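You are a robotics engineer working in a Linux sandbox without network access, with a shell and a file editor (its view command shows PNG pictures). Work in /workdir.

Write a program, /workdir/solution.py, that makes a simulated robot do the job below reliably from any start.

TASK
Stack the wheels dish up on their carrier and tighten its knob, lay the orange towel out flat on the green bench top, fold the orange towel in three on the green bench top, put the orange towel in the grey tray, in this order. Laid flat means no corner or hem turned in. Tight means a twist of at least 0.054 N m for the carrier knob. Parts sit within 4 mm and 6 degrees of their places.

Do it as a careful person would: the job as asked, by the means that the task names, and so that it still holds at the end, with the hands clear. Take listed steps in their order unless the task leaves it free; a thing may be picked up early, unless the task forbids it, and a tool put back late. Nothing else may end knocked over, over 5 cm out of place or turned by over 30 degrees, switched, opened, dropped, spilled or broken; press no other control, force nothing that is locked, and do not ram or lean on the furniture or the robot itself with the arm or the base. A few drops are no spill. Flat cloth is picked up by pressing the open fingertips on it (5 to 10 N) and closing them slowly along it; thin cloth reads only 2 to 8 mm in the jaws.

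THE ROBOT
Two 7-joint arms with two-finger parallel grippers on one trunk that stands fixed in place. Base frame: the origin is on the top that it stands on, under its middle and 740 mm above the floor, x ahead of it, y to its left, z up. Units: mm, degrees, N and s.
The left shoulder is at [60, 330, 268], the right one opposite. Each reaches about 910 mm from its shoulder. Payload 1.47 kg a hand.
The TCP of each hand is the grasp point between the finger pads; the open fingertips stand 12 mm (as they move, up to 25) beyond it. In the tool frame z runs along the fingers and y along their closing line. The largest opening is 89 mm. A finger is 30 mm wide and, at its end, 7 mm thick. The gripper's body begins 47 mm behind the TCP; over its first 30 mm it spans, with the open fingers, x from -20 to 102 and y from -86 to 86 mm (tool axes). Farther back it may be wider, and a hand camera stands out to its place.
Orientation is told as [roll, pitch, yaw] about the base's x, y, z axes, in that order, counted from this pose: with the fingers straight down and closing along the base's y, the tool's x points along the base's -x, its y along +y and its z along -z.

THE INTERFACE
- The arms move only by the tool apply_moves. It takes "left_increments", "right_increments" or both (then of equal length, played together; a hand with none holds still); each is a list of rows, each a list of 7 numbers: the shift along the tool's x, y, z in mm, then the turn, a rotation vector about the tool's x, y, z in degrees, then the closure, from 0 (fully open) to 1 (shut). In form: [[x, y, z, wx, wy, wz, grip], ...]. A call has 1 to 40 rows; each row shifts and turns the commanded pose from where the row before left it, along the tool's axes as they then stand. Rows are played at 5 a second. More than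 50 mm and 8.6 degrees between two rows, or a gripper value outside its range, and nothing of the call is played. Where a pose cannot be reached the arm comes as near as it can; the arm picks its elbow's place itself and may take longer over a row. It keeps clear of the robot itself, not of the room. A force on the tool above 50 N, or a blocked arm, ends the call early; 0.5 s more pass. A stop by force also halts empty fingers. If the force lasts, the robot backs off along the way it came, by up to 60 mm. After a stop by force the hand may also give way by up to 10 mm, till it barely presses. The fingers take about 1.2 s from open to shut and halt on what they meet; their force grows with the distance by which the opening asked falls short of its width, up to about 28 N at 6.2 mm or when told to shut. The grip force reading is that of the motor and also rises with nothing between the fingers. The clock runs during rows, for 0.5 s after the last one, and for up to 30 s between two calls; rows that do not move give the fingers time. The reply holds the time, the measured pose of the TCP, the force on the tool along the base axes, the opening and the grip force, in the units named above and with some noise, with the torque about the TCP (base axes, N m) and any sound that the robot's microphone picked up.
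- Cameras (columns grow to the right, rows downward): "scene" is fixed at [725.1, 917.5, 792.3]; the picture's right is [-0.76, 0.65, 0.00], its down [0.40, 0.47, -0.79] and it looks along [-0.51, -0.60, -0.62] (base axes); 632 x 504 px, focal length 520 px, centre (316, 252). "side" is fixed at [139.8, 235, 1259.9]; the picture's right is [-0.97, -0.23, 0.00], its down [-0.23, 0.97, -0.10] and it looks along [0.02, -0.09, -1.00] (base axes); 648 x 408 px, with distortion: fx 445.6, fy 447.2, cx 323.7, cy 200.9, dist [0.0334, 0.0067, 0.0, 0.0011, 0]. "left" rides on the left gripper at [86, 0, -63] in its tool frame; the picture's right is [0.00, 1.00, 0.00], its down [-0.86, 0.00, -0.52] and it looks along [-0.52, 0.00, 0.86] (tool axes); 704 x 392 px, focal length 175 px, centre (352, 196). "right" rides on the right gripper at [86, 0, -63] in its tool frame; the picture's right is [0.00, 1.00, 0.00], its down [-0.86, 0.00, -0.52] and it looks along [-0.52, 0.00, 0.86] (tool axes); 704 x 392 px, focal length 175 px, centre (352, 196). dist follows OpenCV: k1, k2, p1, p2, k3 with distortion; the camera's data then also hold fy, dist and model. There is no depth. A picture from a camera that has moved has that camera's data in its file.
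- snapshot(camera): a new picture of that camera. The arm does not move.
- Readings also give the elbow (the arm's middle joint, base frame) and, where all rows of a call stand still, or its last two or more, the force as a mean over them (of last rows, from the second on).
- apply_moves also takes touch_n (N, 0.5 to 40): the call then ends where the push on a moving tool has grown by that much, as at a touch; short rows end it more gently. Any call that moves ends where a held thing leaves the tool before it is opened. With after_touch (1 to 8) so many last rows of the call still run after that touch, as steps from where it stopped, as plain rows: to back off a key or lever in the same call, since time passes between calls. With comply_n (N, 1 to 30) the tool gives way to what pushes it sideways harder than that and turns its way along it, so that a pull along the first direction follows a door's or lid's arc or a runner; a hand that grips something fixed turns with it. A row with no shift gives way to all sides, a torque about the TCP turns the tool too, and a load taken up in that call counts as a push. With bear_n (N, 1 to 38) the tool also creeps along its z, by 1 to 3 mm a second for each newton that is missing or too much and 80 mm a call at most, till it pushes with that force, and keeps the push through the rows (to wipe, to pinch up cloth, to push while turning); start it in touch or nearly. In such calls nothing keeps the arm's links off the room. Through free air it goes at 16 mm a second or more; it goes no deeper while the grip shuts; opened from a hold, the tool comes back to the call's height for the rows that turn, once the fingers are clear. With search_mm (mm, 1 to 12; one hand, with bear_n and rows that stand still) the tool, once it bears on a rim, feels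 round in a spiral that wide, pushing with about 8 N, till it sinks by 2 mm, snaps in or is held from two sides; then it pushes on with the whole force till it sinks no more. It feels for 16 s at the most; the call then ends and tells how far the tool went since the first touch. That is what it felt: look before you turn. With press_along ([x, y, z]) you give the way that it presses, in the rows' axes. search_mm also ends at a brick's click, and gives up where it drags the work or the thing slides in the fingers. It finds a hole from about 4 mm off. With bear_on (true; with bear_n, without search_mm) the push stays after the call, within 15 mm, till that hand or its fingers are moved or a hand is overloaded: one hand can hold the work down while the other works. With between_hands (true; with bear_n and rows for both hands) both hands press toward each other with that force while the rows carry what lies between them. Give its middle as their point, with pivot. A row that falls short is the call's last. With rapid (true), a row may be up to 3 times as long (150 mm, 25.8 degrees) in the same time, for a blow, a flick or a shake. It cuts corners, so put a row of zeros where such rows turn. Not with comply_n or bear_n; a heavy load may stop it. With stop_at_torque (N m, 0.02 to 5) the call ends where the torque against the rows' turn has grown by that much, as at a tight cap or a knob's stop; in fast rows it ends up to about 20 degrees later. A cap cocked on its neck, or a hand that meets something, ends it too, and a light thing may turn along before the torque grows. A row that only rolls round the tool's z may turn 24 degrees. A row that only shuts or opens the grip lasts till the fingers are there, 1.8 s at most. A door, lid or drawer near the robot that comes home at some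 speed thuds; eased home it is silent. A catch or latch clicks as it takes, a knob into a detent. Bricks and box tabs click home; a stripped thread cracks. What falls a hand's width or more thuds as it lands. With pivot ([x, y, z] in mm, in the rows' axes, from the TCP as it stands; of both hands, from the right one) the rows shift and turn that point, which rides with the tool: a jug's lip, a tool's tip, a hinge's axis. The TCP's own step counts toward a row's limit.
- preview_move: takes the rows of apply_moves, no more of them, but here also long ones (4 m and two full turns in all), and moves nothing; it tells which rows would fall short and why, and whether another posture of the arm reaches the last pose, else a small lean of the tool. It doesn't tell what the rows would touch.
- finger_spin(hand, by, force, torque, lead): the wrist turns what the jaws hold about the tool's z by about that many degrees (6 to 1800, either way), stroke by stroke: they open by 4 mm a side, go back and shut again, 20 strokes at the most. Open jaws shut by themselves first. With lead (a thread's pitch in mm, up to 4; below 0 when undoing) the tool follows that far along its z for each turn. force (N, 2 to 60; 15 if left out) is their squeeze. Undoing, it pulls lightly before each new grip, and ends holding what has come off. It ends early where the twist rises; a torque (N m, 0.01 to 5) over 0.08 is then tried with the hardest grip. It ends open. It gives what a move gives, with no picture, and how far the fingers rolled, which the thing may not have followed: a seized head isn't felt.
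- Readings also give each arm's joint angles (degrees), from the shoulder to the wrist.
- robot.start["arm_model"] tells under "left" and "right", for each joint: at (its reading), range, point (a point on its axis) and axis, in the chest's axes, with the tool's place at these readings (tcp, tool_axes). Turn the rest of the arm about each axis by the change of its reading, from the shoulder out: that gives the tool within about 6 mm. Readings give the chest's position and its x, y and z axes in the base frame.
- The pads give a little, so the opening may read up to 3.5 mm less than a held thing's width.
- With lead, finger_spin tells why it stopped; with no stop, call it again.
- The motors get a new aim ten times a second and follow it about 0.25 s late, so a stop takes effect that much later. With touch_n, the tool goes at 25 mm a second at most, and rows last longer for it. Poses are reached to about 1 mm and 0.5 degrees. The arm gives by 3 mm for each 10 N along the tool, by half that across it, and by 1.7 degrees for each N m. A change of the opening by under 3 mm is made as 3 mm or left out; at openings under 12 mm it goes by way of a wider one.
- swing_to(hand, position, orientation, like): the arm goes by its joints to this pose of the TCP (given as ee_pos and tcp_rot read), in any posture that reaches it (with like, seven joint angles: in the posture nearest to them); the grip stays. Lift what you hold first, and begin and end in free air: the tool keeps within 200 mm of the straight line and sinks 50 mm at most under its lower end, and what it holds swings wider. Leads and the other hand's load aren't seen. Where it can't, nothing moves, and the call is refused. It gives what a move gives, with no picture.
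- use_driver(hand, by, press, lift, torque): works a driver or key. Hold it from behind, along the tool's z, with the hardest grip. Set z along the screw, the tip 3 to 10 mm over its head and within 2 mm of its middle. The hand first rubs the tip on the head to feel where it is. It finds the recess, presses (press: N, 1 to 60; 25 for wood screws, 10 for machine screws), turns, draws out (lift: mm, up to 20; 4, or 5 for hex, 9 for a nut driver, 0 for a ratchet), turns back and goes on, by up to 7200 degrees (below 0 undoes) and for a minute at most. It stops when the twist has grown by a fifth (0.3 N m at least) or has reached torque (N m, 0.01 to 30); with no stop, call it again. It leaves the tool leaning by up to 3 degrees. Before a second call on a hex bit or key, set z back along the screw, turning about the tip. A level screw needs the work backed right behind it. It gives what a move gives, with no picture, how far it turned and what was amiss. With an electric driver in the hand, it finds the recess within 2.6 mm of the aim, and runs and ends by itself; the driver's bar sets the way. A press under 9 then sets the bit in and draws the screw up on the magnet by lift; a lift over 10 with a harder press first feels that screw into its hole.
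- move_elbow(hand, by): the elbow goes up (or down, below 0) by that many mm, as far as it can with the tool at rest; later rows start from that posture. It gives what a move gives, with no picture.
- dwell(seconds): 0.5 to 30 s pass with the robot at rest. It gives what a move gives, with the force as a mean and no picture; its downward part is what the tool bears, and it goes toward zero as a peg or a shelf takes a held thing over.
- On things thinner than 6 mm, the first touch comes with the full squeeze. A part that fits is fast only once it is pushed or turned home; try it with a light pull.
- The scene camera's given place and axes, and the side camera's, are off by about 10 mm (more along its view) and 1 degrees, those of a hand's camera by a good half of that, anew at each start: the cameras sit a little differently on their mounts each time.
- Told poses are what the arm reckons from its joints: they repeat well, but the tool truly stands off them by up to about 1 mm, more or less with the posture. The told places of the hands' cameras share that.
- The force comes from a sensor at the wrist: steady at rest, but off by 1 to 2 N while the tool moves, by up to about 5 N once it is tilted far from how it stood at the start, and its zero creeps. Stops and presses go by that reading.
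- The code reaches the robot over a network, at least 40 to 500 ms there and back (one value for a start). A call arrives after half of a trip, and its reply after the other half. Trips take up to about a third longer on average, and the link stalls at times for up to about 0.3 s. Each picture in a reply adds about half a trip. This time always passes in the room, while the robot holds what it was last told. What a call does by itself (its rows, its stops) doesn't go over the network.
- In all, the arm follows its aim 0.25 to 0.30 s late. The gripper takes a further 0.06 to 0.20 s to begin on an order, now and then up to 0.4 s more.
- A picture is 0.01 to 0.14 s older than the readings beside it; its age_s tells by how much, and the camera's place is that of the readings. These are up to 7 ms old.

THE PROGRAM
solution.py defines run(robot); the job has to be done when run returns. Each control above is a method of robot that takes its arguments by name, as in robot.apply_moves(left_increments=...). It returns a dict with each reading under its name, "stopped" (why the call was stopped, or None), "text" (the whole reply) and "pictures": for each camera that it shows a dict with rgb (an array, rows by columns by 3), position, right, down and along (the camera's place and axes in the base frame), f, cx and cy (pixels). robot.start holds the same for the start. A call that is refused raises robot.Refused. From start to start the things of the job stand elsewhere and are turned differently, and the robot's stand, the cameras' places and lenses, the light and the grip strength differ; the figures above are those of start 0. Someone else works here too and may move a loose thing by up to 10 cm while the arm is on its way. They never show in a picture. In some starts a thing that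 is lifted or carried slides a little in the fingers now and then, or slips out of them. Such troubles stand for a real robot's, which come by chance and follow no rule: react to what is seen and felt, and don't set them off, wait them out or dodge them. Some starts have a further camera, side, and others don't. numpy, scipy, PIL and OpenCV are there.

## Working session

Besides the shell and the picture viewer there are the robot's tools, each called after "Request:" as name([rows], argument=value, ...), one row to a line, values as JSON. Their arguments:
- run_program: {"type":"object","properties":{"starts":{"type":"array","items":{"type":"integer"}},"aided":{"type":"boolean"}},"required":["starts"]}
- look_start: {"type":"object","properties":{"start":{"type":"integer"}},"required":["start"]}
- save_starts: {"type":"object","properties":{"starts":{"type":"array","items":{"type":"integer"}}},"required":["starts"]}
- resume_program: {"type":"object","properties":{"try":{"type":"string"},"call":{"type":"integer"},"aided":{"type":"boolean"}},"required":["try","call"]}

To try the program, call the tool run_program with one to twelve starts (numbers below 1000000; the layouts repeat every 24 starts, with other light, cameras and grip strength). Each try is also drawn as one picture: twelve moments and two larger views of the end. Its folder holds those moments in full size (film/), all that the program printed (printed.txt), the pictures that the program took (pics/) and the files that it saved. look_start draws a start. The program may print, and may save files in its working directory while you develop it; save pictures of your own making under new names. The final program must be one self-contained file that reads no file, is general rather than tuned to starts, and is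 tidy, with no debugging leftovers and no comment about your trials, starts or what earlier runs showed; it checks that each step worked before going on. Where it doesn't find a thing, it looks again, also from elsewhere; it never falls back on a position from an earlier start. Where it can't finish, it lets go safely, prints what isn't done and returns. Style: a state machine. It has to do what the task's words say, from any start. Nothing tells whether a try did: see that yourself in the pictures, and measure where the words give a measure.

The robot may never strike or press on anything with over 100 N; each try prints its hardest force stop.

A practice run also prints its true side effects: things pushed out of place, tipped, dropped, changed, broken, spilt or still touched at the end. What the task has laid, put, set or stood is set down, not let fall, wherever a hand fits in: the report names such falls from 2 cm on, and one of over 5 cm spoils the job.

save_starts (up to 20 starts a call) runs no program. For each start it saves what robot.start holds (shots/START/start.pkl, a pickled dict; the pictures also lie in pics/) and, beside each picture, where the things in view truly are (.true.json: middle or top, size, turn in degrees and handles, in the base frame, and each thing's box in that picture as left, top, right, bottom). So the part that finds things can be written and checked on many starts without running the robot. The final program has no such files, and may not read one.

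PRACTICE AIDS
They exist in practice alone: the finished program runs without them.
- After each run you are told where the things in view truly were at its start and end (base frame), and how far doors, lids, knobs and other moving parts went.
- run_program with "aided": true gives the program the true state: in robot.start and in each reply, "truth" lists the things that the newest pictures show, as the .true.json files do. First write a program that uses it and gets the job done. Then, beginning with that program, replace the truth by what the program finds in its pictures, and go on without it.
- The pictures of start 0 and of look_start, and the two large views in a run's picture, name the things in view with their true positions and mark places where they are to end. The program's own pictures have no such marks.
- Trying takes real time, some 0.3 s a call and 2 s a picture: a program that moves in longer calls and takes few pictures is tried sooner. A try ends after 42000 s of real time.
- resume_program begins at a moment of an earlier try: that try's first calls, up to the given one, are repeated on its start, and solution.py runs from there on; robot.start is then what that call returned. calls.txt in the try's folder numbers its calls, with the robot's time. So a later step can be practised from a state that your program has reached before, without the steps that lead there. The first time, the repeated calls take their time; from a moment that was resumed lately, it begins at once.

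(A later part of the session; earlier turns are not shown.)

```bash
cd /workdir; cat src/b_vision.py
```

```text
# ------------------------------------------------------------------------------------ vision

BENCH_TINT = np.array([0.83, 1.0, 0.78], np.float32)  # red, green and blue, under neutral light


def balanced(image):
    """The image without its camera's colour cast, going by the green bench top."""
    pixels = image[::3, ::3].reshape(-1, 3)
    tints = pixels[pixels[:, 1] > 50.0] / pixels[pixels[:, 1] > 50.0, 1:2]
    bench = tints[(np.abs(tints[:, 0] * tints[:, 2] - 0.62) < 0.16) & (tints[:, 0] < 1.08)]
    return image * BENCH_TINT / np.median(bench, axis=0) if len(bench) > 600 else image


class View:
    """A picture with its camera, corrected by `mount` (shift and rotation vector, camera axes)."""

    def __init__(self, picture, mount=np.zeros(6)):
        self.picture = picture
        self.position, self.axes = mounted(*told_place(picture), mount)
        self.focal = np.array([picture["f"], picture.get("fy", picture["f"])])
        self.middle = np.array([picture["cx"], picture["cy"]]) - 0.5
        image = cv2.GaussianBlur(np.asarray(picture["rgb"], np.float32), (0, 0), 0.7)
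        self.red, self.green, self.blue = cv2.split(balanced(image))

    def project(self, points):
        local = (points - self.position) @ self.axes
        return self.middle + self.focal * local[..., :2] / np.maximum(local[..., 2:], 1.0)

    def on_plane(self, pixels, z):
        """Where the rays through these pixels meet the level z, in plan."""
        flat = (np.asarray(pixels, float) - self.middle) / self.focal
        rays = flat @ self.axes[:, :2].T + self.axes[:, 2]
        return self.position[:2] + rays[..., :2] * (z - self.position[2]) / np.minimum(rays[..., 2:], -1e-3)

    def sample(self, image, points, outside=np.nan):
        pixels = np.clip(self.project(points), -1e4, 1e4).astype(np.float32)
        grid = pixels.reshape(pixels.shape[0], -1, 2)
        values = cv2.remap(np.asarray(image, np.float32), grid, None, cv2.INTER_LINEAR, borderValue=outside)
        return values.reshape(pixels.shape[:-1])

    def shows(self, points):
        """Whether the points lie within the picture and clear of the hand's own fingers."""
        column, row = np.moveaxis(self.project(points), -1, 0)
        aside, below = np.abs(column - self.middle[0]) / self.focal[0], (row - self.middle[1]) / self.focal[1]
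        inside = (np.minimum(column, row) > 2) & (column < self.red.shape[1] - 3) & (row < self.red.shape[0] - 3)
        return inside & ((below < 0.24) | (aside > 0.45 + below))

    def is_above(self, points):
        """Whether the camera looks down on the points steeply enough to place them well."""
        return length(points[..., :2] - self.position[:2]) < 1.7 * self.position[2]

    def greenness(self):
        return np.clip(np.minimum(2 * self.green - self.red - self.blue, 5 * (self.green - self.red)), 0, None)

    def warmth(self):
        return (self.red - self.green - 0.6 * np.maximum(self.green - self.blue, 0)) / (self.red + 15)

    def bench_mask(self):
        return (self.greenness() > 0.17 * self.green + 2) & (self.blue > 0.55 * self.green) & (self.green > 35)

    def hub_mask(self):
        return (self.blue < 0.72 * self.green - 8) & (self.green > 0.8 * self.red) & (self.green < 1.1 * self.red)

    def knob_mask(self):
        return (self.warmth() > 0.28) & (self.green - self.blue < 0.16 * (self.red - self.blue))

    def dark_mask(self):
        return ~self.bench_mask() & ~self.towel_mask() & (self.green < 135)

    def towel_mask(self):
        return self.warmth() > 0.15


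def told_place(picture):
    axes = np.column_stack([picture["right"], picture["down"], picture["along"]])
    return np.array(picture["position"], float), axes


def mounted(position, axes, mount):
    return position + axes @ mount[:3], axes @ Rotation.from_rotvec(mount[3:], degrees=True).as_matrix()


def blobs(mask, least):
    """The pixels (column, row) of each patch of the mask, the largest first."""
    _, labels, stats, _ = cv2.connectedComponentsWithStats(mask.astype(np.uint8))
    sizes = stats[1:, cv2.CC_STAT_AREA]
    return [np.argwhere(labels == index + 1)[:, ::-1] for index in np.argsort(-sizes)[:20] if sizes[index] >= least]


def level_grid(low, high, cell, z):
    x, y = np.meshgrid(np.arange(low[0], high[0], cell), np.arange(low[1], high[1], cell))
    return np.stack([x, y, np.full_like(x, z)], -1)


Fit = namedtuple("Fit", "centre angle grown share")


def round_rim(radius):
    normals = compass(np.arange(0.0, 360.0, 4.0))
    return radius * normals, normals


def oblong_rim(long_side, short_side):
    points, normals = [], []
    for angle in (0.0, 90.0, 180.0, 270.0):
        for t in np.linspace(-0.85, 0.85, 22):
            points.append((compass(angle) + t * compass(angle + 90)) * [long_side / 2, short_side / 2])
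            normals.append(compass(angle))
    return np.array(points), np.array(normals)


def fit_prism(view, feature, rim, heights, centre, angle=0.0, reach=8.0):
    """Fit the silhouette of an upright prism to where `feature` falls off most steeply outward."""
    centre, grown, share = np.array(centre[:2], float), 0.0, 0.0
    for span in (reach, reach / 2, 0.0):
        arms, normals = turned(rim[0], angle), turned(rim[1], angle)
        facing = ((view.position[:2] - centre - arms) * normals).sum(1) > 0
        points = np.column_stack([centre + arms, np.where(facing, *heights)])
        outward = np.column_stack([normals, np.zeros(len(normals))])
        per_mm = np.maximum(length(view.project(points + outward) - view.project(points)), 0.1)
        offsets = np.maximum(span, 2.5 / per_mm)[:, None] * np.linspace(-1, 1, 41)
        profile = view.sample(feature, points[:, None] + offsets[..., None] * outward[:, None])
        fall = np.nan_to_num(profile[:, :-4] - profile[:, 4:]).clip(0)
        steepest = fall.argmax(1)
        near = np.abs(offsets[:, 2:-2] - offsets[np.arange(len(fall)), steepest + 2][:, None]) * per_mm[:, None] < 2.0
        mass = (fall - 0.5 * fall.max(1, keepdims=True)).clip(0) * near + 1e-9
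        found = (mass * offsets[:, 2:-2]).sum(1) / mass.sum(1)
        slope = fall.max(1) / ((offsets[:, 4] - offsets[:, 0]) * per_mm)
        clear = slope > max(0.3 * np.percentile(slope, 75), 2.5)
        if clear.sum() < 12:
            return Fit(centre, angle, grown, 0.0)
        lever = np.radians(arms[:, 0] * normals[:, 1] - arms[:, 1] * normals[:, 0])
        terms = np.column_stack([normals, lever, np.ones(len(normals))])
        change, scale = np.zeros(4), np.maximum(0.5, 0.6 / per_mm)
        for softness in (8.0, 4.0, 2.0, 1.0, 1.0, 1.0):
            weights = clear / scale ** 2 / (1 + ((found - terms @ change) / (softness * scale)) ** 2) ** 2
            prior = np.diag([1e-6, 1e-6, 1e-6, 0.02 * weights.sum() + 1e-6])
            change = np.linalg.solve(terms.T * weights @ terms + prior, terms.T * weights @ found)
        centre, angle, grown = centre + change[:2], angle + change[2], change[3]
        share = np.mean(clear & (np.abs(found - terms @ change) < 1.6 * scale))
    return Fit(centre, angle, grown, share)


def fit_hub(view, centre, z=HUB_HEIGHT):
    return fit_prism(view, view.red + view.green - 1.5 * view.blue, round_rim(HUB_RADIUS), (z, z), centre, reach=6.0)


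def fit_knob(view, centre, z=0.0):
    heights = (z + KNOB_NECK, z + KNOB_HEIGHT)
    return fit_prism(view, view.red - view.green, round_rim(KNOB_RADIUS), heights, centre, reach=6.0)


def fit_foot(view, centre):
    return fit_prism(view, -view.green - 2 * view.greenness(), round_rim(FOOT_RADIUS), (0.0, FOOT_HEIGHT), centre)


class Bench:
    """The outline of the green top, as far as the views show it."""

    def __init__(self, views):
        below = []
        for view in views:
            for patch in blobs(view.bench_mask(), 1500):
                points = view.on_plane(patch, 0.0)
                below.append(points[view.is_above(points)])
        if sum(map(len, below)) < 1500:
            raise Setback("the bench top is not in view")
        points = np.concatenate(below).astype(np.float32)
        hull = cv2.convexHull(points)
        self.corners, self.area = hull[:, 0].astype(float), cv2.contourArea(hull)
        self.inward = turned(unit(np.roll(self.corners, -1, 0) - self.corners), 90.0)
        self.low, self.high = self.corners.min(0), self.corners.max(0)

    def margin(self, points):
        """How far inside the outline the points lie."""
        return (points[..., :2] @ self.inward.T - (self.corners * self.inward).sum(1)).min(-1)


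def ring_share(view, mask, centre, radius, z):
    """How much of a level circle the mask covers."""
    ring = centre + round_rim(radius)[0]
    return view.sample(mask, np.column_stack([ring, np.full(len(ring), z)]), 0.0).mean()


def find_hubs(view, bench, z=HUB_HEIGHT):
    """Fits of the yellow hubs at this level."""
    fits = []
    for patch in blobs(view.hub_mask(), 25):
        points = view.on_plane(patch, z)
        centre = (points.min(0) + points.max(0)) / 2
        if bench.margin(centre) > -10 and 28 < np.ptp(points, axis=0).max() < 65:
            fit = fit_hub(view, centre, z)
            if fit.share > 0.6 and -2.5 < fit.grown < 3.4 and all(length(fit.centre - f.centre) > 30 for f in fits):
                fits.append(fit)
    return fits


def patch_middle(mask, near):
    """The pixel in the middle of the mask's patch around the given pixel; NaN where there is none."""
    whole = cv2.morphologyEx(mask.astype(np.uint8), cv2.MORPH_OPEN, np.ones((2, 2)))
    moments = [cv2.moments(cv2.convexHull(patch.astype(np.float32))) for patch in blobs(whole, 150)]
    middles = [np.array([m["m10"], m["m01"]]) / m["m00"] for m in moments if m["m00"] > 0]
    return next((middle for middle in middles if length(middle - near) < 25.0), np.full(2, np.nan))


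def find_knobs(view, bench):
    fits = []
    for patch in blobs(view.knob_mask(), 15):
        points = view.on_plane(patch, KNOB_HEIGHT - 4.0)
        if bench.margin(points.mean(0)) > -10 and 18 < np.ptp(points, axis=0).max() < 75:
            fit = fit_knob(view, points.mean(0))
            red = ring_share(view, view.knob_mask(), fit.centre, 8.0, KNOB_HEIGHT - 4.0)
            on_hub = ring_share(view, view.hub_mask(), fit.centre, 24.0, KNOB_HEIGHT)
            if fit.share > 0.45 and -4.5 < fit.grown < 2.5 and red > 0.7 and on_hub < 0.3:
                fits.append(fit)
    return fits


def wheel_topple(view, centre):
    """By how many quarter turns a wheel is off dish up: the dish is bright, its hollow back is shaded."""
    yellow = view.red + view.green - 2 * view.blue
    rim = max(ring_share(view, yellow, centre, radius, HUB_HEIGHT) for radius in (20.0, 21.0, 22.0, 23.0))
    return 0 if ring_share(view, yellow, centre, 15.0, HUB_HEIGHT) > 0.83 * rim else 2


def knob_topple(view, centre):
    """By how many quarter turns the knob is off upright, going by where its bore lies in a slanting view."""
    places = level_grid(centre - 10.0, centre + 10.1, 0.5, KNOB_HEIGHT)
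    red = view.sample(view.red, places, 0.0)
    around = cv2.morphologyEx(red, cv2.MORPH_CLOSE, cv2.getStructuringElement(cv2.MORPH_ELLIPSE, (19, 19)))
    light = cv2.GaussianBlur(red / (around + 1.0), (0, 0), 2.0)
    beyond, beside = turned(places.reshape(-1, 3)[light.argmin(), :2] - centre, -bearing(centre - view.position[:2]))
    print("DEV bore", np.round([beyond, beside], 1), light.min().round(2))
    if light.min() > 0.7 or abs(beside) > 2.0 or not -3.0 < beyond < 4.5:
        return 1
    return 2 if beyond > 0.7 else 0


def is_foot(view, fit, least_share):
    green = ring_share(view, view.bench_mask(), fit.centre, FOOT_RADIUS - 9.0, FOOT_HEIGHT / 2)
    return fit.share > least_share and -3.5 < fit.grown < 1.5 and green < 0.17 and view.shows(at_height(fit.centre, 0.0))


def count_stack(view, carrier):
    """How many wheels are on the carrier, by the level at which a hub fits over its foot."""
    misfits = [4.0]
    for count in range(1, WHEEL_COUNT + 1):
        fit = fit_hub(view, carrier, hub_level(count))
        seen = fit.share > 0.45 and ring_share(view, view.hub_mask(), fit.centre, 19.0, hub_level(count)) > 0.4
        misfits.append(0.5 * length(fit.centre - carrier) + abs(fit.grown) if seen else math.inf)
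    return int(np.argmin(misfits))


def hangs_askew(view, carrier, count):
    """Whether a hub shows about where the top one of so many belongs, but not as a level circle."""
    fit = fit_hub(view, carrier, hub_level(count))
    is_there = ring_share(view, view.hub_mask(), carrier, 12.0, hub_level(count) + 5.0) > 0.6
    print("DEV hub", round(fit.share, 2), round(fit.grown, 1), length(fit.centre - carrier).round(1), is_there)
    return is_there and (fit.share < 0.7 or fit.grown > 0.0 and fit.grown + length(fit.centre - carrier) > 3.2)


def hub_level(count):
    """Height of the top hub when so many wheels are on the carrier."""
    return FOOT_HEIGHT + (count - 1) * WHEEL_HEIGHT + HUB_HEIGHT


def shape_match(evidence, shape, cell):
    """At each cell of a plan, the mean evidence within the shape less that just around it."""
    reach = cell * math.ceil((length(np.array(shape.half)) + shape.radius + 22.0) / cell)
    gap = shape.gap(level_grid((-reach, -reach), (reach + 1, reach + 1), cell, 0.0))
    inside, around = gap < 0, (gap >= 0) & (gap < 22.0)
    return cv2.filter2D(evidence, -1, inside / inside.sum() - around / around.sum(), borderType=cv2.BORDER_CONSTANT)


def find_carriers(view, bench):
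    """Fits of the carrier's dark round foot, bare or under its wheels."""
    cell = 3.0
    grid = level_grid(bench.low, bench.high, cell, 0.0)
    dark = view.dark_mask()
    covered = np.minimum(view.sample(dark, grid, 0.0), view.sample(dark, grid + [0, 0, FOOT_HEIGHT], 0.0))
    match = shape_match(covered * (bench.margin(grid) > 0), Block((0, 0), FOOT_RADIUS - 2.0, 0.0), cell)
    places = list(grid[(match == cv2.dilate(match, np.ones((15, 15)))) & (match > 0.55) & view.shows(grid)][:12])
    places += [fit.centre for count in range(WHEEL_COUNT) for fit in find_hubs(view, bench, hub_level(count + 1))]
    fits = [fit_foot(view, place) for place in places
            if min(block.gap(place) for block in TRUNK + PEDESTALS) > FOOT_RADIUS - 10]
    return [fit for fit in fits if is_foot(view, fit, 0.57)]


def find_towels(view, bench):
    fits = []
    for patch in blobs(view.towel_mask(), 300):
        points = view.on_plane(patch, 10.0)
        points = points[bench.margin(points) > 0]
        if len(points) > len(patch) / 2 and cv2.contourArea(cv2.convexHull(points.astype(np.float32))) > 6000.0:
            fits.append(Fit(points.mean(0), 0.0, 0.0, min(len(points) / 8000.0, 1.0)))
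    return fits


def tray_outline(tray):
    return Block(tray.centre, 0.0, TRAY_HEIGHT, (TRAY_LENGTH / 2, TRAY_WIDTH / 2), tray.angle)


def tray_walls(tray):
    sides = ((TRAY_LENGTH, TRAY_WIDTH), (TRAY_WIDTH, TRAY_LENGTH)) * 2
    return [Block(tray.centre + compass(tray.angle + 90.0 * index) * (across / 2 - 2.5), 3.0, TRAY_HEIGHT,
                  (2.5, along / 2), tray.angle + 90.0 * index) for index, (across, along) in enumerate(sides)]


def find_trays(view, bench):
    cell = 6.0
    grid = level_grid(bench.low, bench.high, cell, TRAY_HEIGHT - 5)
    grey = ~view.bench_mask() & (view.green > 40) & (np.abs(view.red - view.blue) < 0.3 * view.green)
    evidence = view.sample(grey + 0.6 * view.towel_mask() - view.bench_mask(), grid, 0.0) * (bench.margin(grid) > 0)
    best = (-math.inf, None, None)
    for angle in np.arange(-90.0, 90.0, 4.0):
        match = shape_match(evidence, tray_outline(Fit((0, 0), angle, 0.0, 0.0)), cell)
        if match.max() > best[0]:
            best = (match.max(), grid.reshape(-1, 3)[match.argmax()], angle)
    fit = fit_prism(view, -150 * view.greenness() / (view.green + 20), oblong_rim(TRAY_LENGTH, TRAY_WIDTH),
                    (0.0, TRAY_HEIGHT), best[1], best[2], reach=20.0)
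    return [fit] if best[0] > 1.1 and fit.share > 0.5 and abs(fit.grown) < 8.0 else []


Corner = namedtuple("Corner", "point inward angle arms merit index")
Tip = namedtuple("Tip", "point way bluntness")
Oblong = namedtuple("Oblong", "centre angle length width")


def oblong_corners(oblong, inset=0.0):
    """Far left, far right, near left and near right corner, looking along the oblong's angle."""
    half = np.array([oblong.length, oblong.width]) / 2 - inset
    return oblong.centre + turned(np.array([(1, 1), (1, -1), (-1, 1), (-1, -1)]) * half, oblong.angle)


class Outline:
    """The towel's outline in plan, counterclockwise, as one view shows it."""

    STEP = 2.0

    def __init__(self, view, near, z=2.0):
        grid = level_grid(near - 330.0, near + 330.0, 1.0, z)
        mask = (view.sample(view.warmth(), grid, -1.0) > 0.12).astype(np.uint8)
        loops = cv2.findContours(mask, cv2.RETR_EXTERNAL, cv2.CHAIN_APPROX_NONE)[0]
        loop = max(loops, key=cv2.contourArea, default=None)
        if loop is None or cv2.contourArea(loop) < 6000.0:
            raise Setback("the towel is not where it was")
        closed = np.concatenate([loop[:1, 0], loop[::-1, 0]]) + grid[0, 0, :2]
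        run = np.concatenate([[0.0], np.cumsum(length(np.diff(closed, axis=0)))])
        points = np.stack([np.interp(np.arange(0.0, run[-1], self.STEP), run, axis) for axis in closed.T], -1)
        self.points = (np.roll(points, 1, 0) + 2 * points + np.roll(points, -1, 0)) / 4
        self.area = cv2.contourArea(loop)
        self.is_whole = view.shows(np.column_stack([points, np.full(len(points), z)])).all()
        centre, sides, angle = cv2.minAreaRect(self.points.astype(np.float32))
        self.box = Oblong(np.array(centre), wrap(angle + 90.0 * (sides[1] > sides[0]), 180.0), max(sides), min(sides))

    def depth(self, point):
        """How far inside the outline the point lies."""
        return cv2.pointPolygonTest(self.points.astype(np.float32), tuple(map(float, point[:2])), True)

    def tip(self, way):
        """The point that lies farthest along the bearing."""
        return self.points[(self.points @ compass(way)).argmax()]

    def square_tip(self, way):
        """The square corner that the two sides would make along this diagonal, and how far the cloth falls short of it."""
        tip, sides = self.tip(way), compass(way + np.array([-45.0, 45.0]))
        lack = ((self.points[length(self.points - tip) < 60.0] - tip) @ sides.T).max(0) @ sides
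        return Tip(tip + lack, way, lack @ compass(way))

    def shortfalls(self, one, two):
        """How far the outline falls short of the straight line between two of its points, all along it."""
        return np.array([-self.depth(point) for point in resampled([one, two], 25)])

    def is_still_in(self, view, near):
        """Whether a later view shows this outline around the given point."""
        points = level_grid(near - 48.0, near + 49.0, 6.0, 2.0).reshape(-1, 3)
        depths = np.array([self.depth(point) for point in points])
        parallax = 8.0 if self.area > 0.85 * self.box.length * self.box.width else 18.0
        telling = view.shows(points) & (np.abs(depths) > parallax)
        cloth = view.sample(view.towel_mask(), points, 0.0) > 0.5
        return cloth[telling & (depths > 0)].sum() >= 0.75 * (telling & (depths > 0)).sum() and (
            cloth[telling & (depths < 0)].sum() <= 0.3 * (telling & (depths < 0)).sum())

    def corners(self):
        """The tips of the outline; their merit is near 1 where they look like a corner of the cloth."""
        points = self.points
        turn = wrap(bearing(np.roll(points, -9, 0) - points) - bearing(points - np.roll(points, 9, 0)))
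        peaks = (turn > 32.0) & (turn == np.max([np.roll(turn, by) for by in range(-8, 9)], axis=0))
        corners = []
        for index in np.flatnonzero(peaks):
            sides = [points[(index + way * np.arange(2, 46)) % len(points)] for way in (1, -1)]
            arms = [unit(side[10] - side[1]) for side in sides]
            straight = [self.straight_run(side) for side in sides]
            angle = (bearing(arms[1]) - bearing(arms[0])) % 360.0
            merit = math.exp(-((angle - 88.0) / 26.0) ** 2) * (0.3 + 0.4 * min(straight) + 0.3 * max(straight))
            corners.append(Corner(points[index], compass(bearing(arms[0]) + angle / 2), angle, arms, merit, index))
        return corners

    @staticmethod
    def straight_run(side):
        """The part of a stretch of outline that runs straight from its start."""
        for end in range(4, len(side)):
            if np.abs((side[:end] - side[0]) @ turned(unit(side[end] - side[0]), 90.0)).max() > 2.5:
                return end / len(side)
        return 1.0


class HandEye:
    """Works out how the hand cameras really sit, from hubs seen from several poses."""

    SPREAD = np.array([6.0, 6.0, 8.0, 0.8, 0.8, 0.8])

    def __init__(self):
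        self.mount = {hand: np.zeros(6) for hand in HANDS}
        self.marks = {hand: [] for hand in HANDS}
        self.sightings = {hand: [] for hand in HANDS}

    def is_known(self, hand):
        return len(self.sightings[hand]) >= 2 * len(self.marks[hand]) + 2

    def learn(self, hand, view, fits):
        marks = self.marks[hand]
        for fit in fits:
            if fit.share < 0.85:
                continue
            gate = (0.03 if self.is_known(hand) else 0.12) * length(at_height(fit.centre, 0) - view.position)
            gaps = [length(mark - fit.centre) for mark in marks] + [gate]
            index = int(np.argmin(gaps))
            if index == len(marks):
                marks.append(fit.centre)
            pixel = view.project(at_height(fit.centre, HUB_HEIGHT))
            self.sightings[hand].append((index, *told_place(view.picture), pixel))
        if len(self.sightings[hand]) > len(marks):
            self.solve(hand, view)

    def solve(self, hand, lens):
        index, positions, axes, pixels = (np.array(column) for column in zip(*self.sightings[hand]))

        def misses(unknowns):
            places, turns = mounted(positions, axes, unknowns[:6])
            hubs = np.column_stack([unknowns[6:].reshape(-1, 2)[index], np.full(len(index), HUB_HEIGHT)])
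            local = ((hubs - places)[:, None] @ turns)[:, 0]
            miss = (lens.middle + lens.focal * local[:, :2] / local[:, 2:] - pixels) / (0.25 + 40.0 / local[:, 2:])
            return np.concatenate([miss.ravel(), unknowns[:6] / self.SPREAD])

        guess = np.concatenate([self.mount[hand], np.ravel(self.marks[hand])])
        answer = least_squares(misses, guess, loss="soft_l1", f_scale=2.0, max_nfev=25).x
        self.mount[hand], self.marks[hand] = answer[:6], list(answer[6:].reshape(-1, 2))
```

```bash
cd /workdir; cat src/c_cell.py; cat src/z_run.py
```

```text
# ------------------------------------------------------------------------- what is on the bench

HEADINGS = np.arange(-150.0, 151.0, 7.5)  # counted from the direction in which the arm points
MID_BENCH = np.array([340.0, 0.0])
SLOPES_IN_VIEW = (-0.92, 0.26)  # of a hand camera's rays, toward its side
PARKED, ASIDE = 46.0, 70.0  # how far an arm turns outward to wait, and to make way for the other


def upright_over(hand, point, z, roll=0.0):
    return np.array([point[0], point[1], z, azimuth(hand, point) + roll, 0.0, 0.0])


def parked(hand):
    return upright_over(hand, SHOULDER[hand][:2] + 430.0 * compass(PARKED * SIDE[hand]), 240.0)


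def aside(hand):
    return upright_over(hand, SHOULDER[hand][:2] + 465.0 * compass(ASIDE * SIDE[hand]), 240.0)


class Cell:
    """What is known of the things on the bench, and the means to look at them again."""

    def __init__(self, robot):
        self.robot, self.arms, self.hand_eye = robot, Arms(robot), HandEye()
        self.bench = self.carrier = self.knob = self.tray = self.towel = None
        self.wheels, self.missed_pinches, self.stacked, self.surveys = [], [], 0, 0

    def look(self, hand):
        return View(self.robot.snapshot(camera=hand)["pictures"][hand], self.hand_eye.mount[hand])

    def blocks(self, but=None):
        """The rigid things as obstacles, but for the one at the given place."""
        blocks = [Block(wheel, WHEEL_RADIUS, WHEEL_HEIGHT) for wheel in self.wheels]
        if self.knob is not None:
            blocks.append(Block(self.knob, KNOB_RADIUS, KNOB_HEIGHT))
        if self.carrier is not None:
            blocks += [Block(self.carrier, FOOT_RADIUS, FOOT_HEIGHT),
                       Block(self.carrier, WHEEL_RADIUS, hub_level(self.stacked)),
                       Block(self.carrier, KNOB_RADIUS, STACK_TOP + KNOB_HEIGHT)]
        if self.tray is not None:
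            blocks += tray_walls(self.tray)
        return [block for block in blocks if but is None or length(block.centre - but) > 1.0]

    def clearance(self, points):
        """How far the points lie from the bench's edge and from all that stands on it."""
        blocks = self.blocks() + TRUNK + PEDESTALS + ([] if self.tray is None else [tray_outline(self.tray)])
        return np.minimum.reduce([block.gap(points) for block in blocks] + [self.bench.margin(points)])

    def floor(self, point):
        return TRAY_FLOOR if self.tray is not None and tray_outline(self.tray).gap(point) < 0.0 else 0.0

    def misses_at(self, point):
        return sum(length(point - miss) < 12.0 for miss in self.missed_pinches)

    def is_waiting(self, hand):
        return min(length(self.arms.aim[hand] - pose) for pose in (parked(hand), aside(hand))) < 10.0

    def go(self, goals, **how):
        """Bring the hands to their goals, by way of their waiting places if they hinder each other."""
        self.unwind(goals)
        try:
            self.go_straight(goals, **how)
        except NoWay:
            self.park(load=how.get("load", 0.0))
            self.go_straight(goals, **how)

    def go_straight(self, goals, **how):
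        """A hand without a goal goes to wait at the side, and goes first if the other comes near its shoulder."""
        idle = {hand: parked(hand) for hand in HANDS if hand not in goals and not self.is_waiting(hand)}
        for hand, goal in goals.items():
            if OTHER[hand] not in goals and length(goal[:2] - SHOULDER[OTHER[hand]][:2]) < 300.0:
                self.arms.travel(idle, self.blocks(), **how)
                self.make_way(hand, goal[None])
                idle = {}
        self.arms.travel({**idle, **goals}, self.blocks(), **how)

    def park(self, **how):
        self.arms.travel({hand: parked(hand) for hand in HANDS if not self.is_waiting(hand)}, self.blocks(), **how)

    def unwind(self, hands):
        """Bring back to its plain posture an arm that has wound up about its upper link."""
        arms = self.arms
        wound = [hand for hand in hands if abs(arms.joints(hand)[2]) > (45.0 if self.is_waiting(hand) else WOUND_UP)]
        if wound and not any(map(arms.holds, HANDS)):
            self.park()
            for hand in wound:
                print("DEV unwind", hand, round(arms.joints(hand)[2]))
                arms.swing(hand, parked(hand), -PARKED)

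    def make_way(self, hand, poses):
        """Turn the housing on the waiting arm's shoulder away if this hand comes close to it at these poses."""
        arms, waiting = self.arms, OTHER[hand]
        margins = np.minimum(Body(hand, poses, arms.width(hand)).gap_to(arms.body(waiting)) - 35.0,
                             length(poses[:, :2] - SHOULDER[waiting][:2]) - 250.0)
        toward = SIDE[waiting] * azimuth(waiting, poses[margins.argmin()])
        first_joint = -90.0 - toward + (95.0 if toward > -30.0 else -95.0)
        if margins.min() < 0.0 and self.is_waiting(waiting) and abs(arms.joints(waiting)[0] - first_joint) > 25.0:
            print("DEV make way", waiting, round(first_joint))
            arms.swing(waiting, aside(waiting), first_joint)

    def free_hands(self):
        """Set down whatever the hands hold, open them and draw them up clear of the things."""
        arms = self.arms
        arms.rest(1.0)
        lowered = {hand: [raised(arms.aim[hand], min(30.0 - arms.aim[hand][2], 0.0))] for hand in HANDS if arms.holds(hand)}
        if lowered:
            arms.follow(lowered, step=5.0, touch_n=5.0)
        for hand in HANDS:
            aim = arms.aim[hand]
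            arms.move(hand, aim, raised(aim, np.clip(175.0 - aim[2], 0.0, 70.0)),
                      opening=min(arms.width(hand) + 24.0, OPEN), step=20.0)

    def look_down_on(self, points, z, ahead=0.0, hands=HANDS):
        """Get the points into one picture, with their middle about `ahead` of the TCP on the camera's side."""
        middle, options = np.mean(points, axis=0), []
        for hand in hands:
            poses = np.array([upright_over(hand, within_reach(hand, middle + shift, 300.0, 640.0), z, roll)
                              for shift in level_grid((-120, -120), (161, 121), 40.0, 0.0).reshape(-1, 3)[:, :2] for roll in HEADINGS])
            side, present = compass(poses[:, 3]), self.arms.aim[hand]
            slopes = (((points - poses[:, None, :2]) * side[:, None]).sum(-1) - CAMERA[0]) / (z - CAMERA[2])
            score = (np.minimum(Body(hand, poses, self.arms.width(hand)).room(self.blocks()), 20.0)
                     - 80.0 * np.abs(slopes - np.clip(slopes, *SLOPES_IN_VIEW)).max(1)
                     - 0.06 * length(poses[:, :2] + ahead * side - middle)
                     - 0.02 * np.abs(poses[:, 3] - present[3]) - 0.003 * length(poses[:, :2] - present[:2])
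                     - 10.0 * (length(poses[:, :2] - SHOULDER[OTHER[hand]][:2]) < 250.0))
            options.append((score.max(), hand, poses[score.argmax()]))
        _, hand, pose = max(options, key=lambda option: option[0])
        self.go({hand: pose})
        return self.look(hand)

    def survey(self):
        """Look over the whole bench, each time from other places."""
        ahead, roll = [(365.0, 0.0), (330.0, 90.0), (430.0, -45.0)][self.surveys % 3]
        self.surveys += 1
        pictures = []
        for middle in (165.0, -165.0):
            self.go({hand: np.array([ahead, middle + 285.0 * SIDE[hand], 320.0, roll * SIDE[hand], 0.0, 0.0])
                     for hand in HANDS}, opening=OPEN)
            pictures += [(hand, self.look(hand).picture) for hand in HANDS]
        self.take_stock(pictures)
        for hand in reversed(HANDS):
            if self.wheels and not self.hand_eye.is_known(hand):
                self.calibrate(hand)
                self.take_stock(pictures)

    def take_stock(self, pictures):
        views = [View(picture, self.hand_eye.mount[hand]) for hand, picture in pictures]
        bench = Bench(views)
        if self.bench is None or bench.area > 0.97 * self.bench.area:
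            self.bench = bench

        def best_first(finder):
            found = [(fit, view) for view in views for fit in finder(view, self.bench)]
            found.sort(key=lambda pair: length(pair[0].centre - pair[1].position[:2]) - 400.0 * pair[0].share)
            return [fit for fit, _ in found]

        self.carrier = next((fit.centre for fit in best_first(find_carriers)), None)
        self.knob = next((fit.centre for fit in best_first(find_knobs)), None)
        self.towel = next((fit.centre for fit in best_first(find_towels)), None)
        self.tray = next(iter(best_first(find_trays)), self.tray)
        self.wheels = []
        for fit in best_first(self.loose_hubs):
            if all(length(fit.centre - wheel) > 45.0 for wheel in self.wheels):
                self.wheels.append(fit.centre)

    def loose_hubs(self, view, bench):
        fits = find_hubs(view, bench)
        if self.carrier is None or not self.stacked:
            return fits
        top = view.on_plane(view.project(at_height(self.carrier, hub_level(self.stacked))), HUB_HEIGHT)
        return [fit for fit in fits if length(fit.centre - top) > 35.0]

    def calibrate(self, hand):
        wheel = min(self.wheels, key=lambda wheel: length(wheel - (380.0, 130.0 * SIDE[hand])))
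        over = within_reach(hand, np.maximum(wheel, (290.0, -np.inf)), 330.0, 620.0)
        for z, roll in ((250.0, 0.0), (165.0, 110.0), (165.0, 0.0), (165.0, -110.0)):
            self.go({hand: upright_over(hand, over, z, roll)})
            view = self.look(hand)
            self.hand_eye.learn(hand, view, self.loose_hubs(view, self.bench))

    def see_wheel(self, hand, near):
        """Where the wheel that was last seen at `near` lies now, and by how many quarter turns it has toppled."""
        view = self.look(hand)
        self.hand_eye.learn(hand, view, self.loose_hubs(view, self.bench))
        view = View(view.picture, self.hand_eye.mount[hand])
        self.wheels = [wheel for wheel in self.wheels if length(wheel - near) > 1.0]
        fresh = [fit.centre for fit in self.loose_hubs(view, self.bench) if length(fit.centre - near) < 150.0
                 and all(length(fit.centre - wheel) > WHEEL_RADIUS for wheel in self.wheels)]
        if not fresh:
            raise Setback("the wheel is not where it was")
        self.wheels.append(min(fresh, key=lambda place: length(place - near)))
        return self.wheels[-1], wheel_topple(view, self.wheels[-1])

    def see_knob(self, hand, near):
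        view = self.look(hand)
        self.knob = min((fit.centre for fit in find_knobs(view, self.bench)), key=lambda place: length(place - near), default=None)
        if self.knob is None:
            raise Setback("the knob is not where it was")
        quarters = knob_topple(view, self.knob)
        if quarters == 2:
            self.knob = fit_knob(view, self.knob, -KNOB_NECK).centre
        return self.knob, quarters

    def forget(self, place):
        """Take the loose part at this place off the plan of the bench."""
        self.wheels = [wheel for wheel in self.wheels if length(wheel - place) > 1.0]
        if self.knob is not None and length(self.knob - place) < 1.0:
            self.knob = None

    def look_at_tray(self):
        """Look down on the tray and note where it stands now; returns the view."""
        if self.tray is None:
            raise Setback("the tray is not in view")
        view = self.look_down_on(oblong_corners(Oblong(*self.tray[:2], TRAY_LENGTH, TRAY_WIDTH), -40.0), 260.0)
        fits = find_trays(view, self.bench)
        if not fits:
            raise Setback("the tray is not where it was")
        self.tray = fits[0]
        return view

    def notice_moves(self, view):
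        """Follow the tray and the carrier where the view shows them well away from where they stood."""
        for fit in find_trays(view, self.bench):
            if self.tray is None or view.is_above(fit.centre) and 42.0 - 30.0 * fit.share < length(fit.centre - self.tray.centre) < 130.0:
                print("DEV tray moved", self.tray, fit)
                self.tray = fit
        places = [fit.centre for fit in find_carriers(view, self.bench) if view.is_above(fit.centre)]
        nearest = min(places, key=lambda place: length(place - self.carrier), default=self.carrier)
        if 15.0 < length(nearest - self.carrier) < 130.0:
            print("DEV carrier moved", self.carrier, nearest)
            self.carrier = nearest

    def see_carrier(self, view):
        """Note where the carrier stands now; tell whether it is in the view."""
        fits = [fit_foot(view, self.carrier)]
        if not is_foot(view, fits[0], 0.45):
            fits = find_carriers(view, self.bench)
        if fits:
            self.carrier = min(fits, key=lambda fit: length(fit.centre - self.carrier)).centre
        return bool(fits)


# ----------------------------------------------------------------------------- state machine

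TIME_LIMIT = 3000.0  # s; then the robot gives up
MOST_VISITS = {State.FREE_HANDS: 20, State.SET_ASIDE: 14, State.TURN_OVER: 14, State.TAKE_OFF_WHEEL: 6, State.TIGHTEN_KNOB: 6,
               State.LIFT_TOWEL: 36, State.LAY_TOWEL: 60, State.SMOOTH_TOWEL: 60, State.SCOOP_TOWEL: 30, State.CHECK_TOWEL: 150}
TAKING_HOLD = (State.LIFT_TOWEL, State.SMOOTH_TOWEL, State.BRUSH_CORNER, State.FOLD_TOWEL, State.SCOOP_TOWEL)


class Job:
    def __init__(self, robot):
        self.robot, self.cell = robot, Cell(robot)
        self.carrier, self.towel = CarrierWork(self.cell), TowelWork(self.cell)
        self.handlers = {
            State.SURVEY: self.survey,
            State.CHECK_CARRIER: self.carrier.check_carrier,
            State.PICK_PART: self.carrier.pick_part,
            State.TURN_OVER: self.carrier.turn_over,
            State.SET_ASIDE: self.carrier.set_aside,
            State.BRING_OVER_ROD: self.carrier.bring_over_rod,
            State.THREAD_WHEEL: self.carrier.thread_wheel,
            State.TAKE_OFF_WHEEL: self.carrier.take_off_wheel,
            State.START_KNOB: self.carrier.start_knob,
            State.TIGHTEN_KNOB: self.carrier.tighten_knob,
            State.CHECK_TOWEL: self.towel.check_towel,
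            State.LIFT_TOWEL: self.towel.lift_towel,
            State.REGAIN_TOWEL: self.towel.regain_towel,
            State.LAY_TOWEL: self.towel.lay_towel,
            State.SMOOTH_TOWEL: self.towel.smooth_towel,
            State.BRUSH_CORNER: self.towel.brush_corner,
            State.FOLD_TOWEL: self.towel.fold_towel,
            State.SCOOP_TOWEL: self.towel.scoop_towel,
            State.STOW_TOWEL: self.towel.stow_towel,
            State.CHECK_TRAY: self.towel.check_tray,
            State.FREE_HANDS: self.free_hands,
        }

    def survey(self):
        self.cell.survey()
        if self.cell.carrier is None:
            raise Setback("the carrier is not in view")
        return State.CHECK_TOWEL if self.carrier.knob_is_tight else State.CHECK_CARRIER

    def free_hands(self):
        self.cell.free_hands()
        return State.SURVEY

    def step(self, state):
        """Run one state and return the next."""
        try:
            return self.handlers[state]()
        except (Setback, self.robot.Refused) as trouble:
            print(f"{state.name}: {trouble}")
            return self.recovery(state, trouble)

    def recovery(self, state, trouble):
        """The state that follows a setback."""
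        if state is State.BRING_OVER_ROD and self.carrier.holds_part():
            return State.SET_ASIDE
        if state in (State.LIFT_TOWEL, State.LAY_TOWEL) and self.towel.may_lay_again():
            return State.REGAIN_TOWEL
        if state in (State.SCOOP_TOWEL, State.STOW_TOWEL) and self.towel.may_stow_again():
            return State.STOW_TOWEL
        if state in TAKING_HOLD and isinstance(trouble, NoWay):
            return State.CHECK_TOWEL
        return State.FREE_HANDS

    def undone(self):
        steps = {"stack the wheels": self.cell.stacked == WHEEL_COUNT, "tighten the knob": self.carrier.knob_is_tight,
                 "lay the towel out flat": self.towel.was_flat, "fold the towel in three": self.towel.is_pleated,
                 "put the towel in the tray": self.towel.is_stowed}
        return [step for step, done in steps.items() if not done]

    def run(self):
        state, visits = State.SURVEY, Counter()
        while (state is not State.DONE and visits[state] < MOST_VISITS.get(state, 40)
               and (self.cell.arms.reading["clock"] < TIME_LIMIT or any(map(self.cell.arms.holds, HANDS)))):
            visits[state] += 1
            print("DEV", state.name, self.robot.n, self.cell.arms.reading["clock"], self.cell.stacked, self.cell.carrier)
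            if state is State.CHECK_TOWEL and visits[state] == 1: print("DEV mounts", {h: m.round(3).tolist() for h, m in self.cell.hand_eye.mount.items()})
            state = self.step(state)
        try:
            self.cell.free_hands()
            self.cell.park()
        except (Setback, self.robot.Refused) as trouble:
            print(f"The arms are not parked: {trouble}")
        print("Not done: " + ", ".join(self.undone()) if self.undone() else "The job is done.")


def run(robot):
    Job(robot).run()
```

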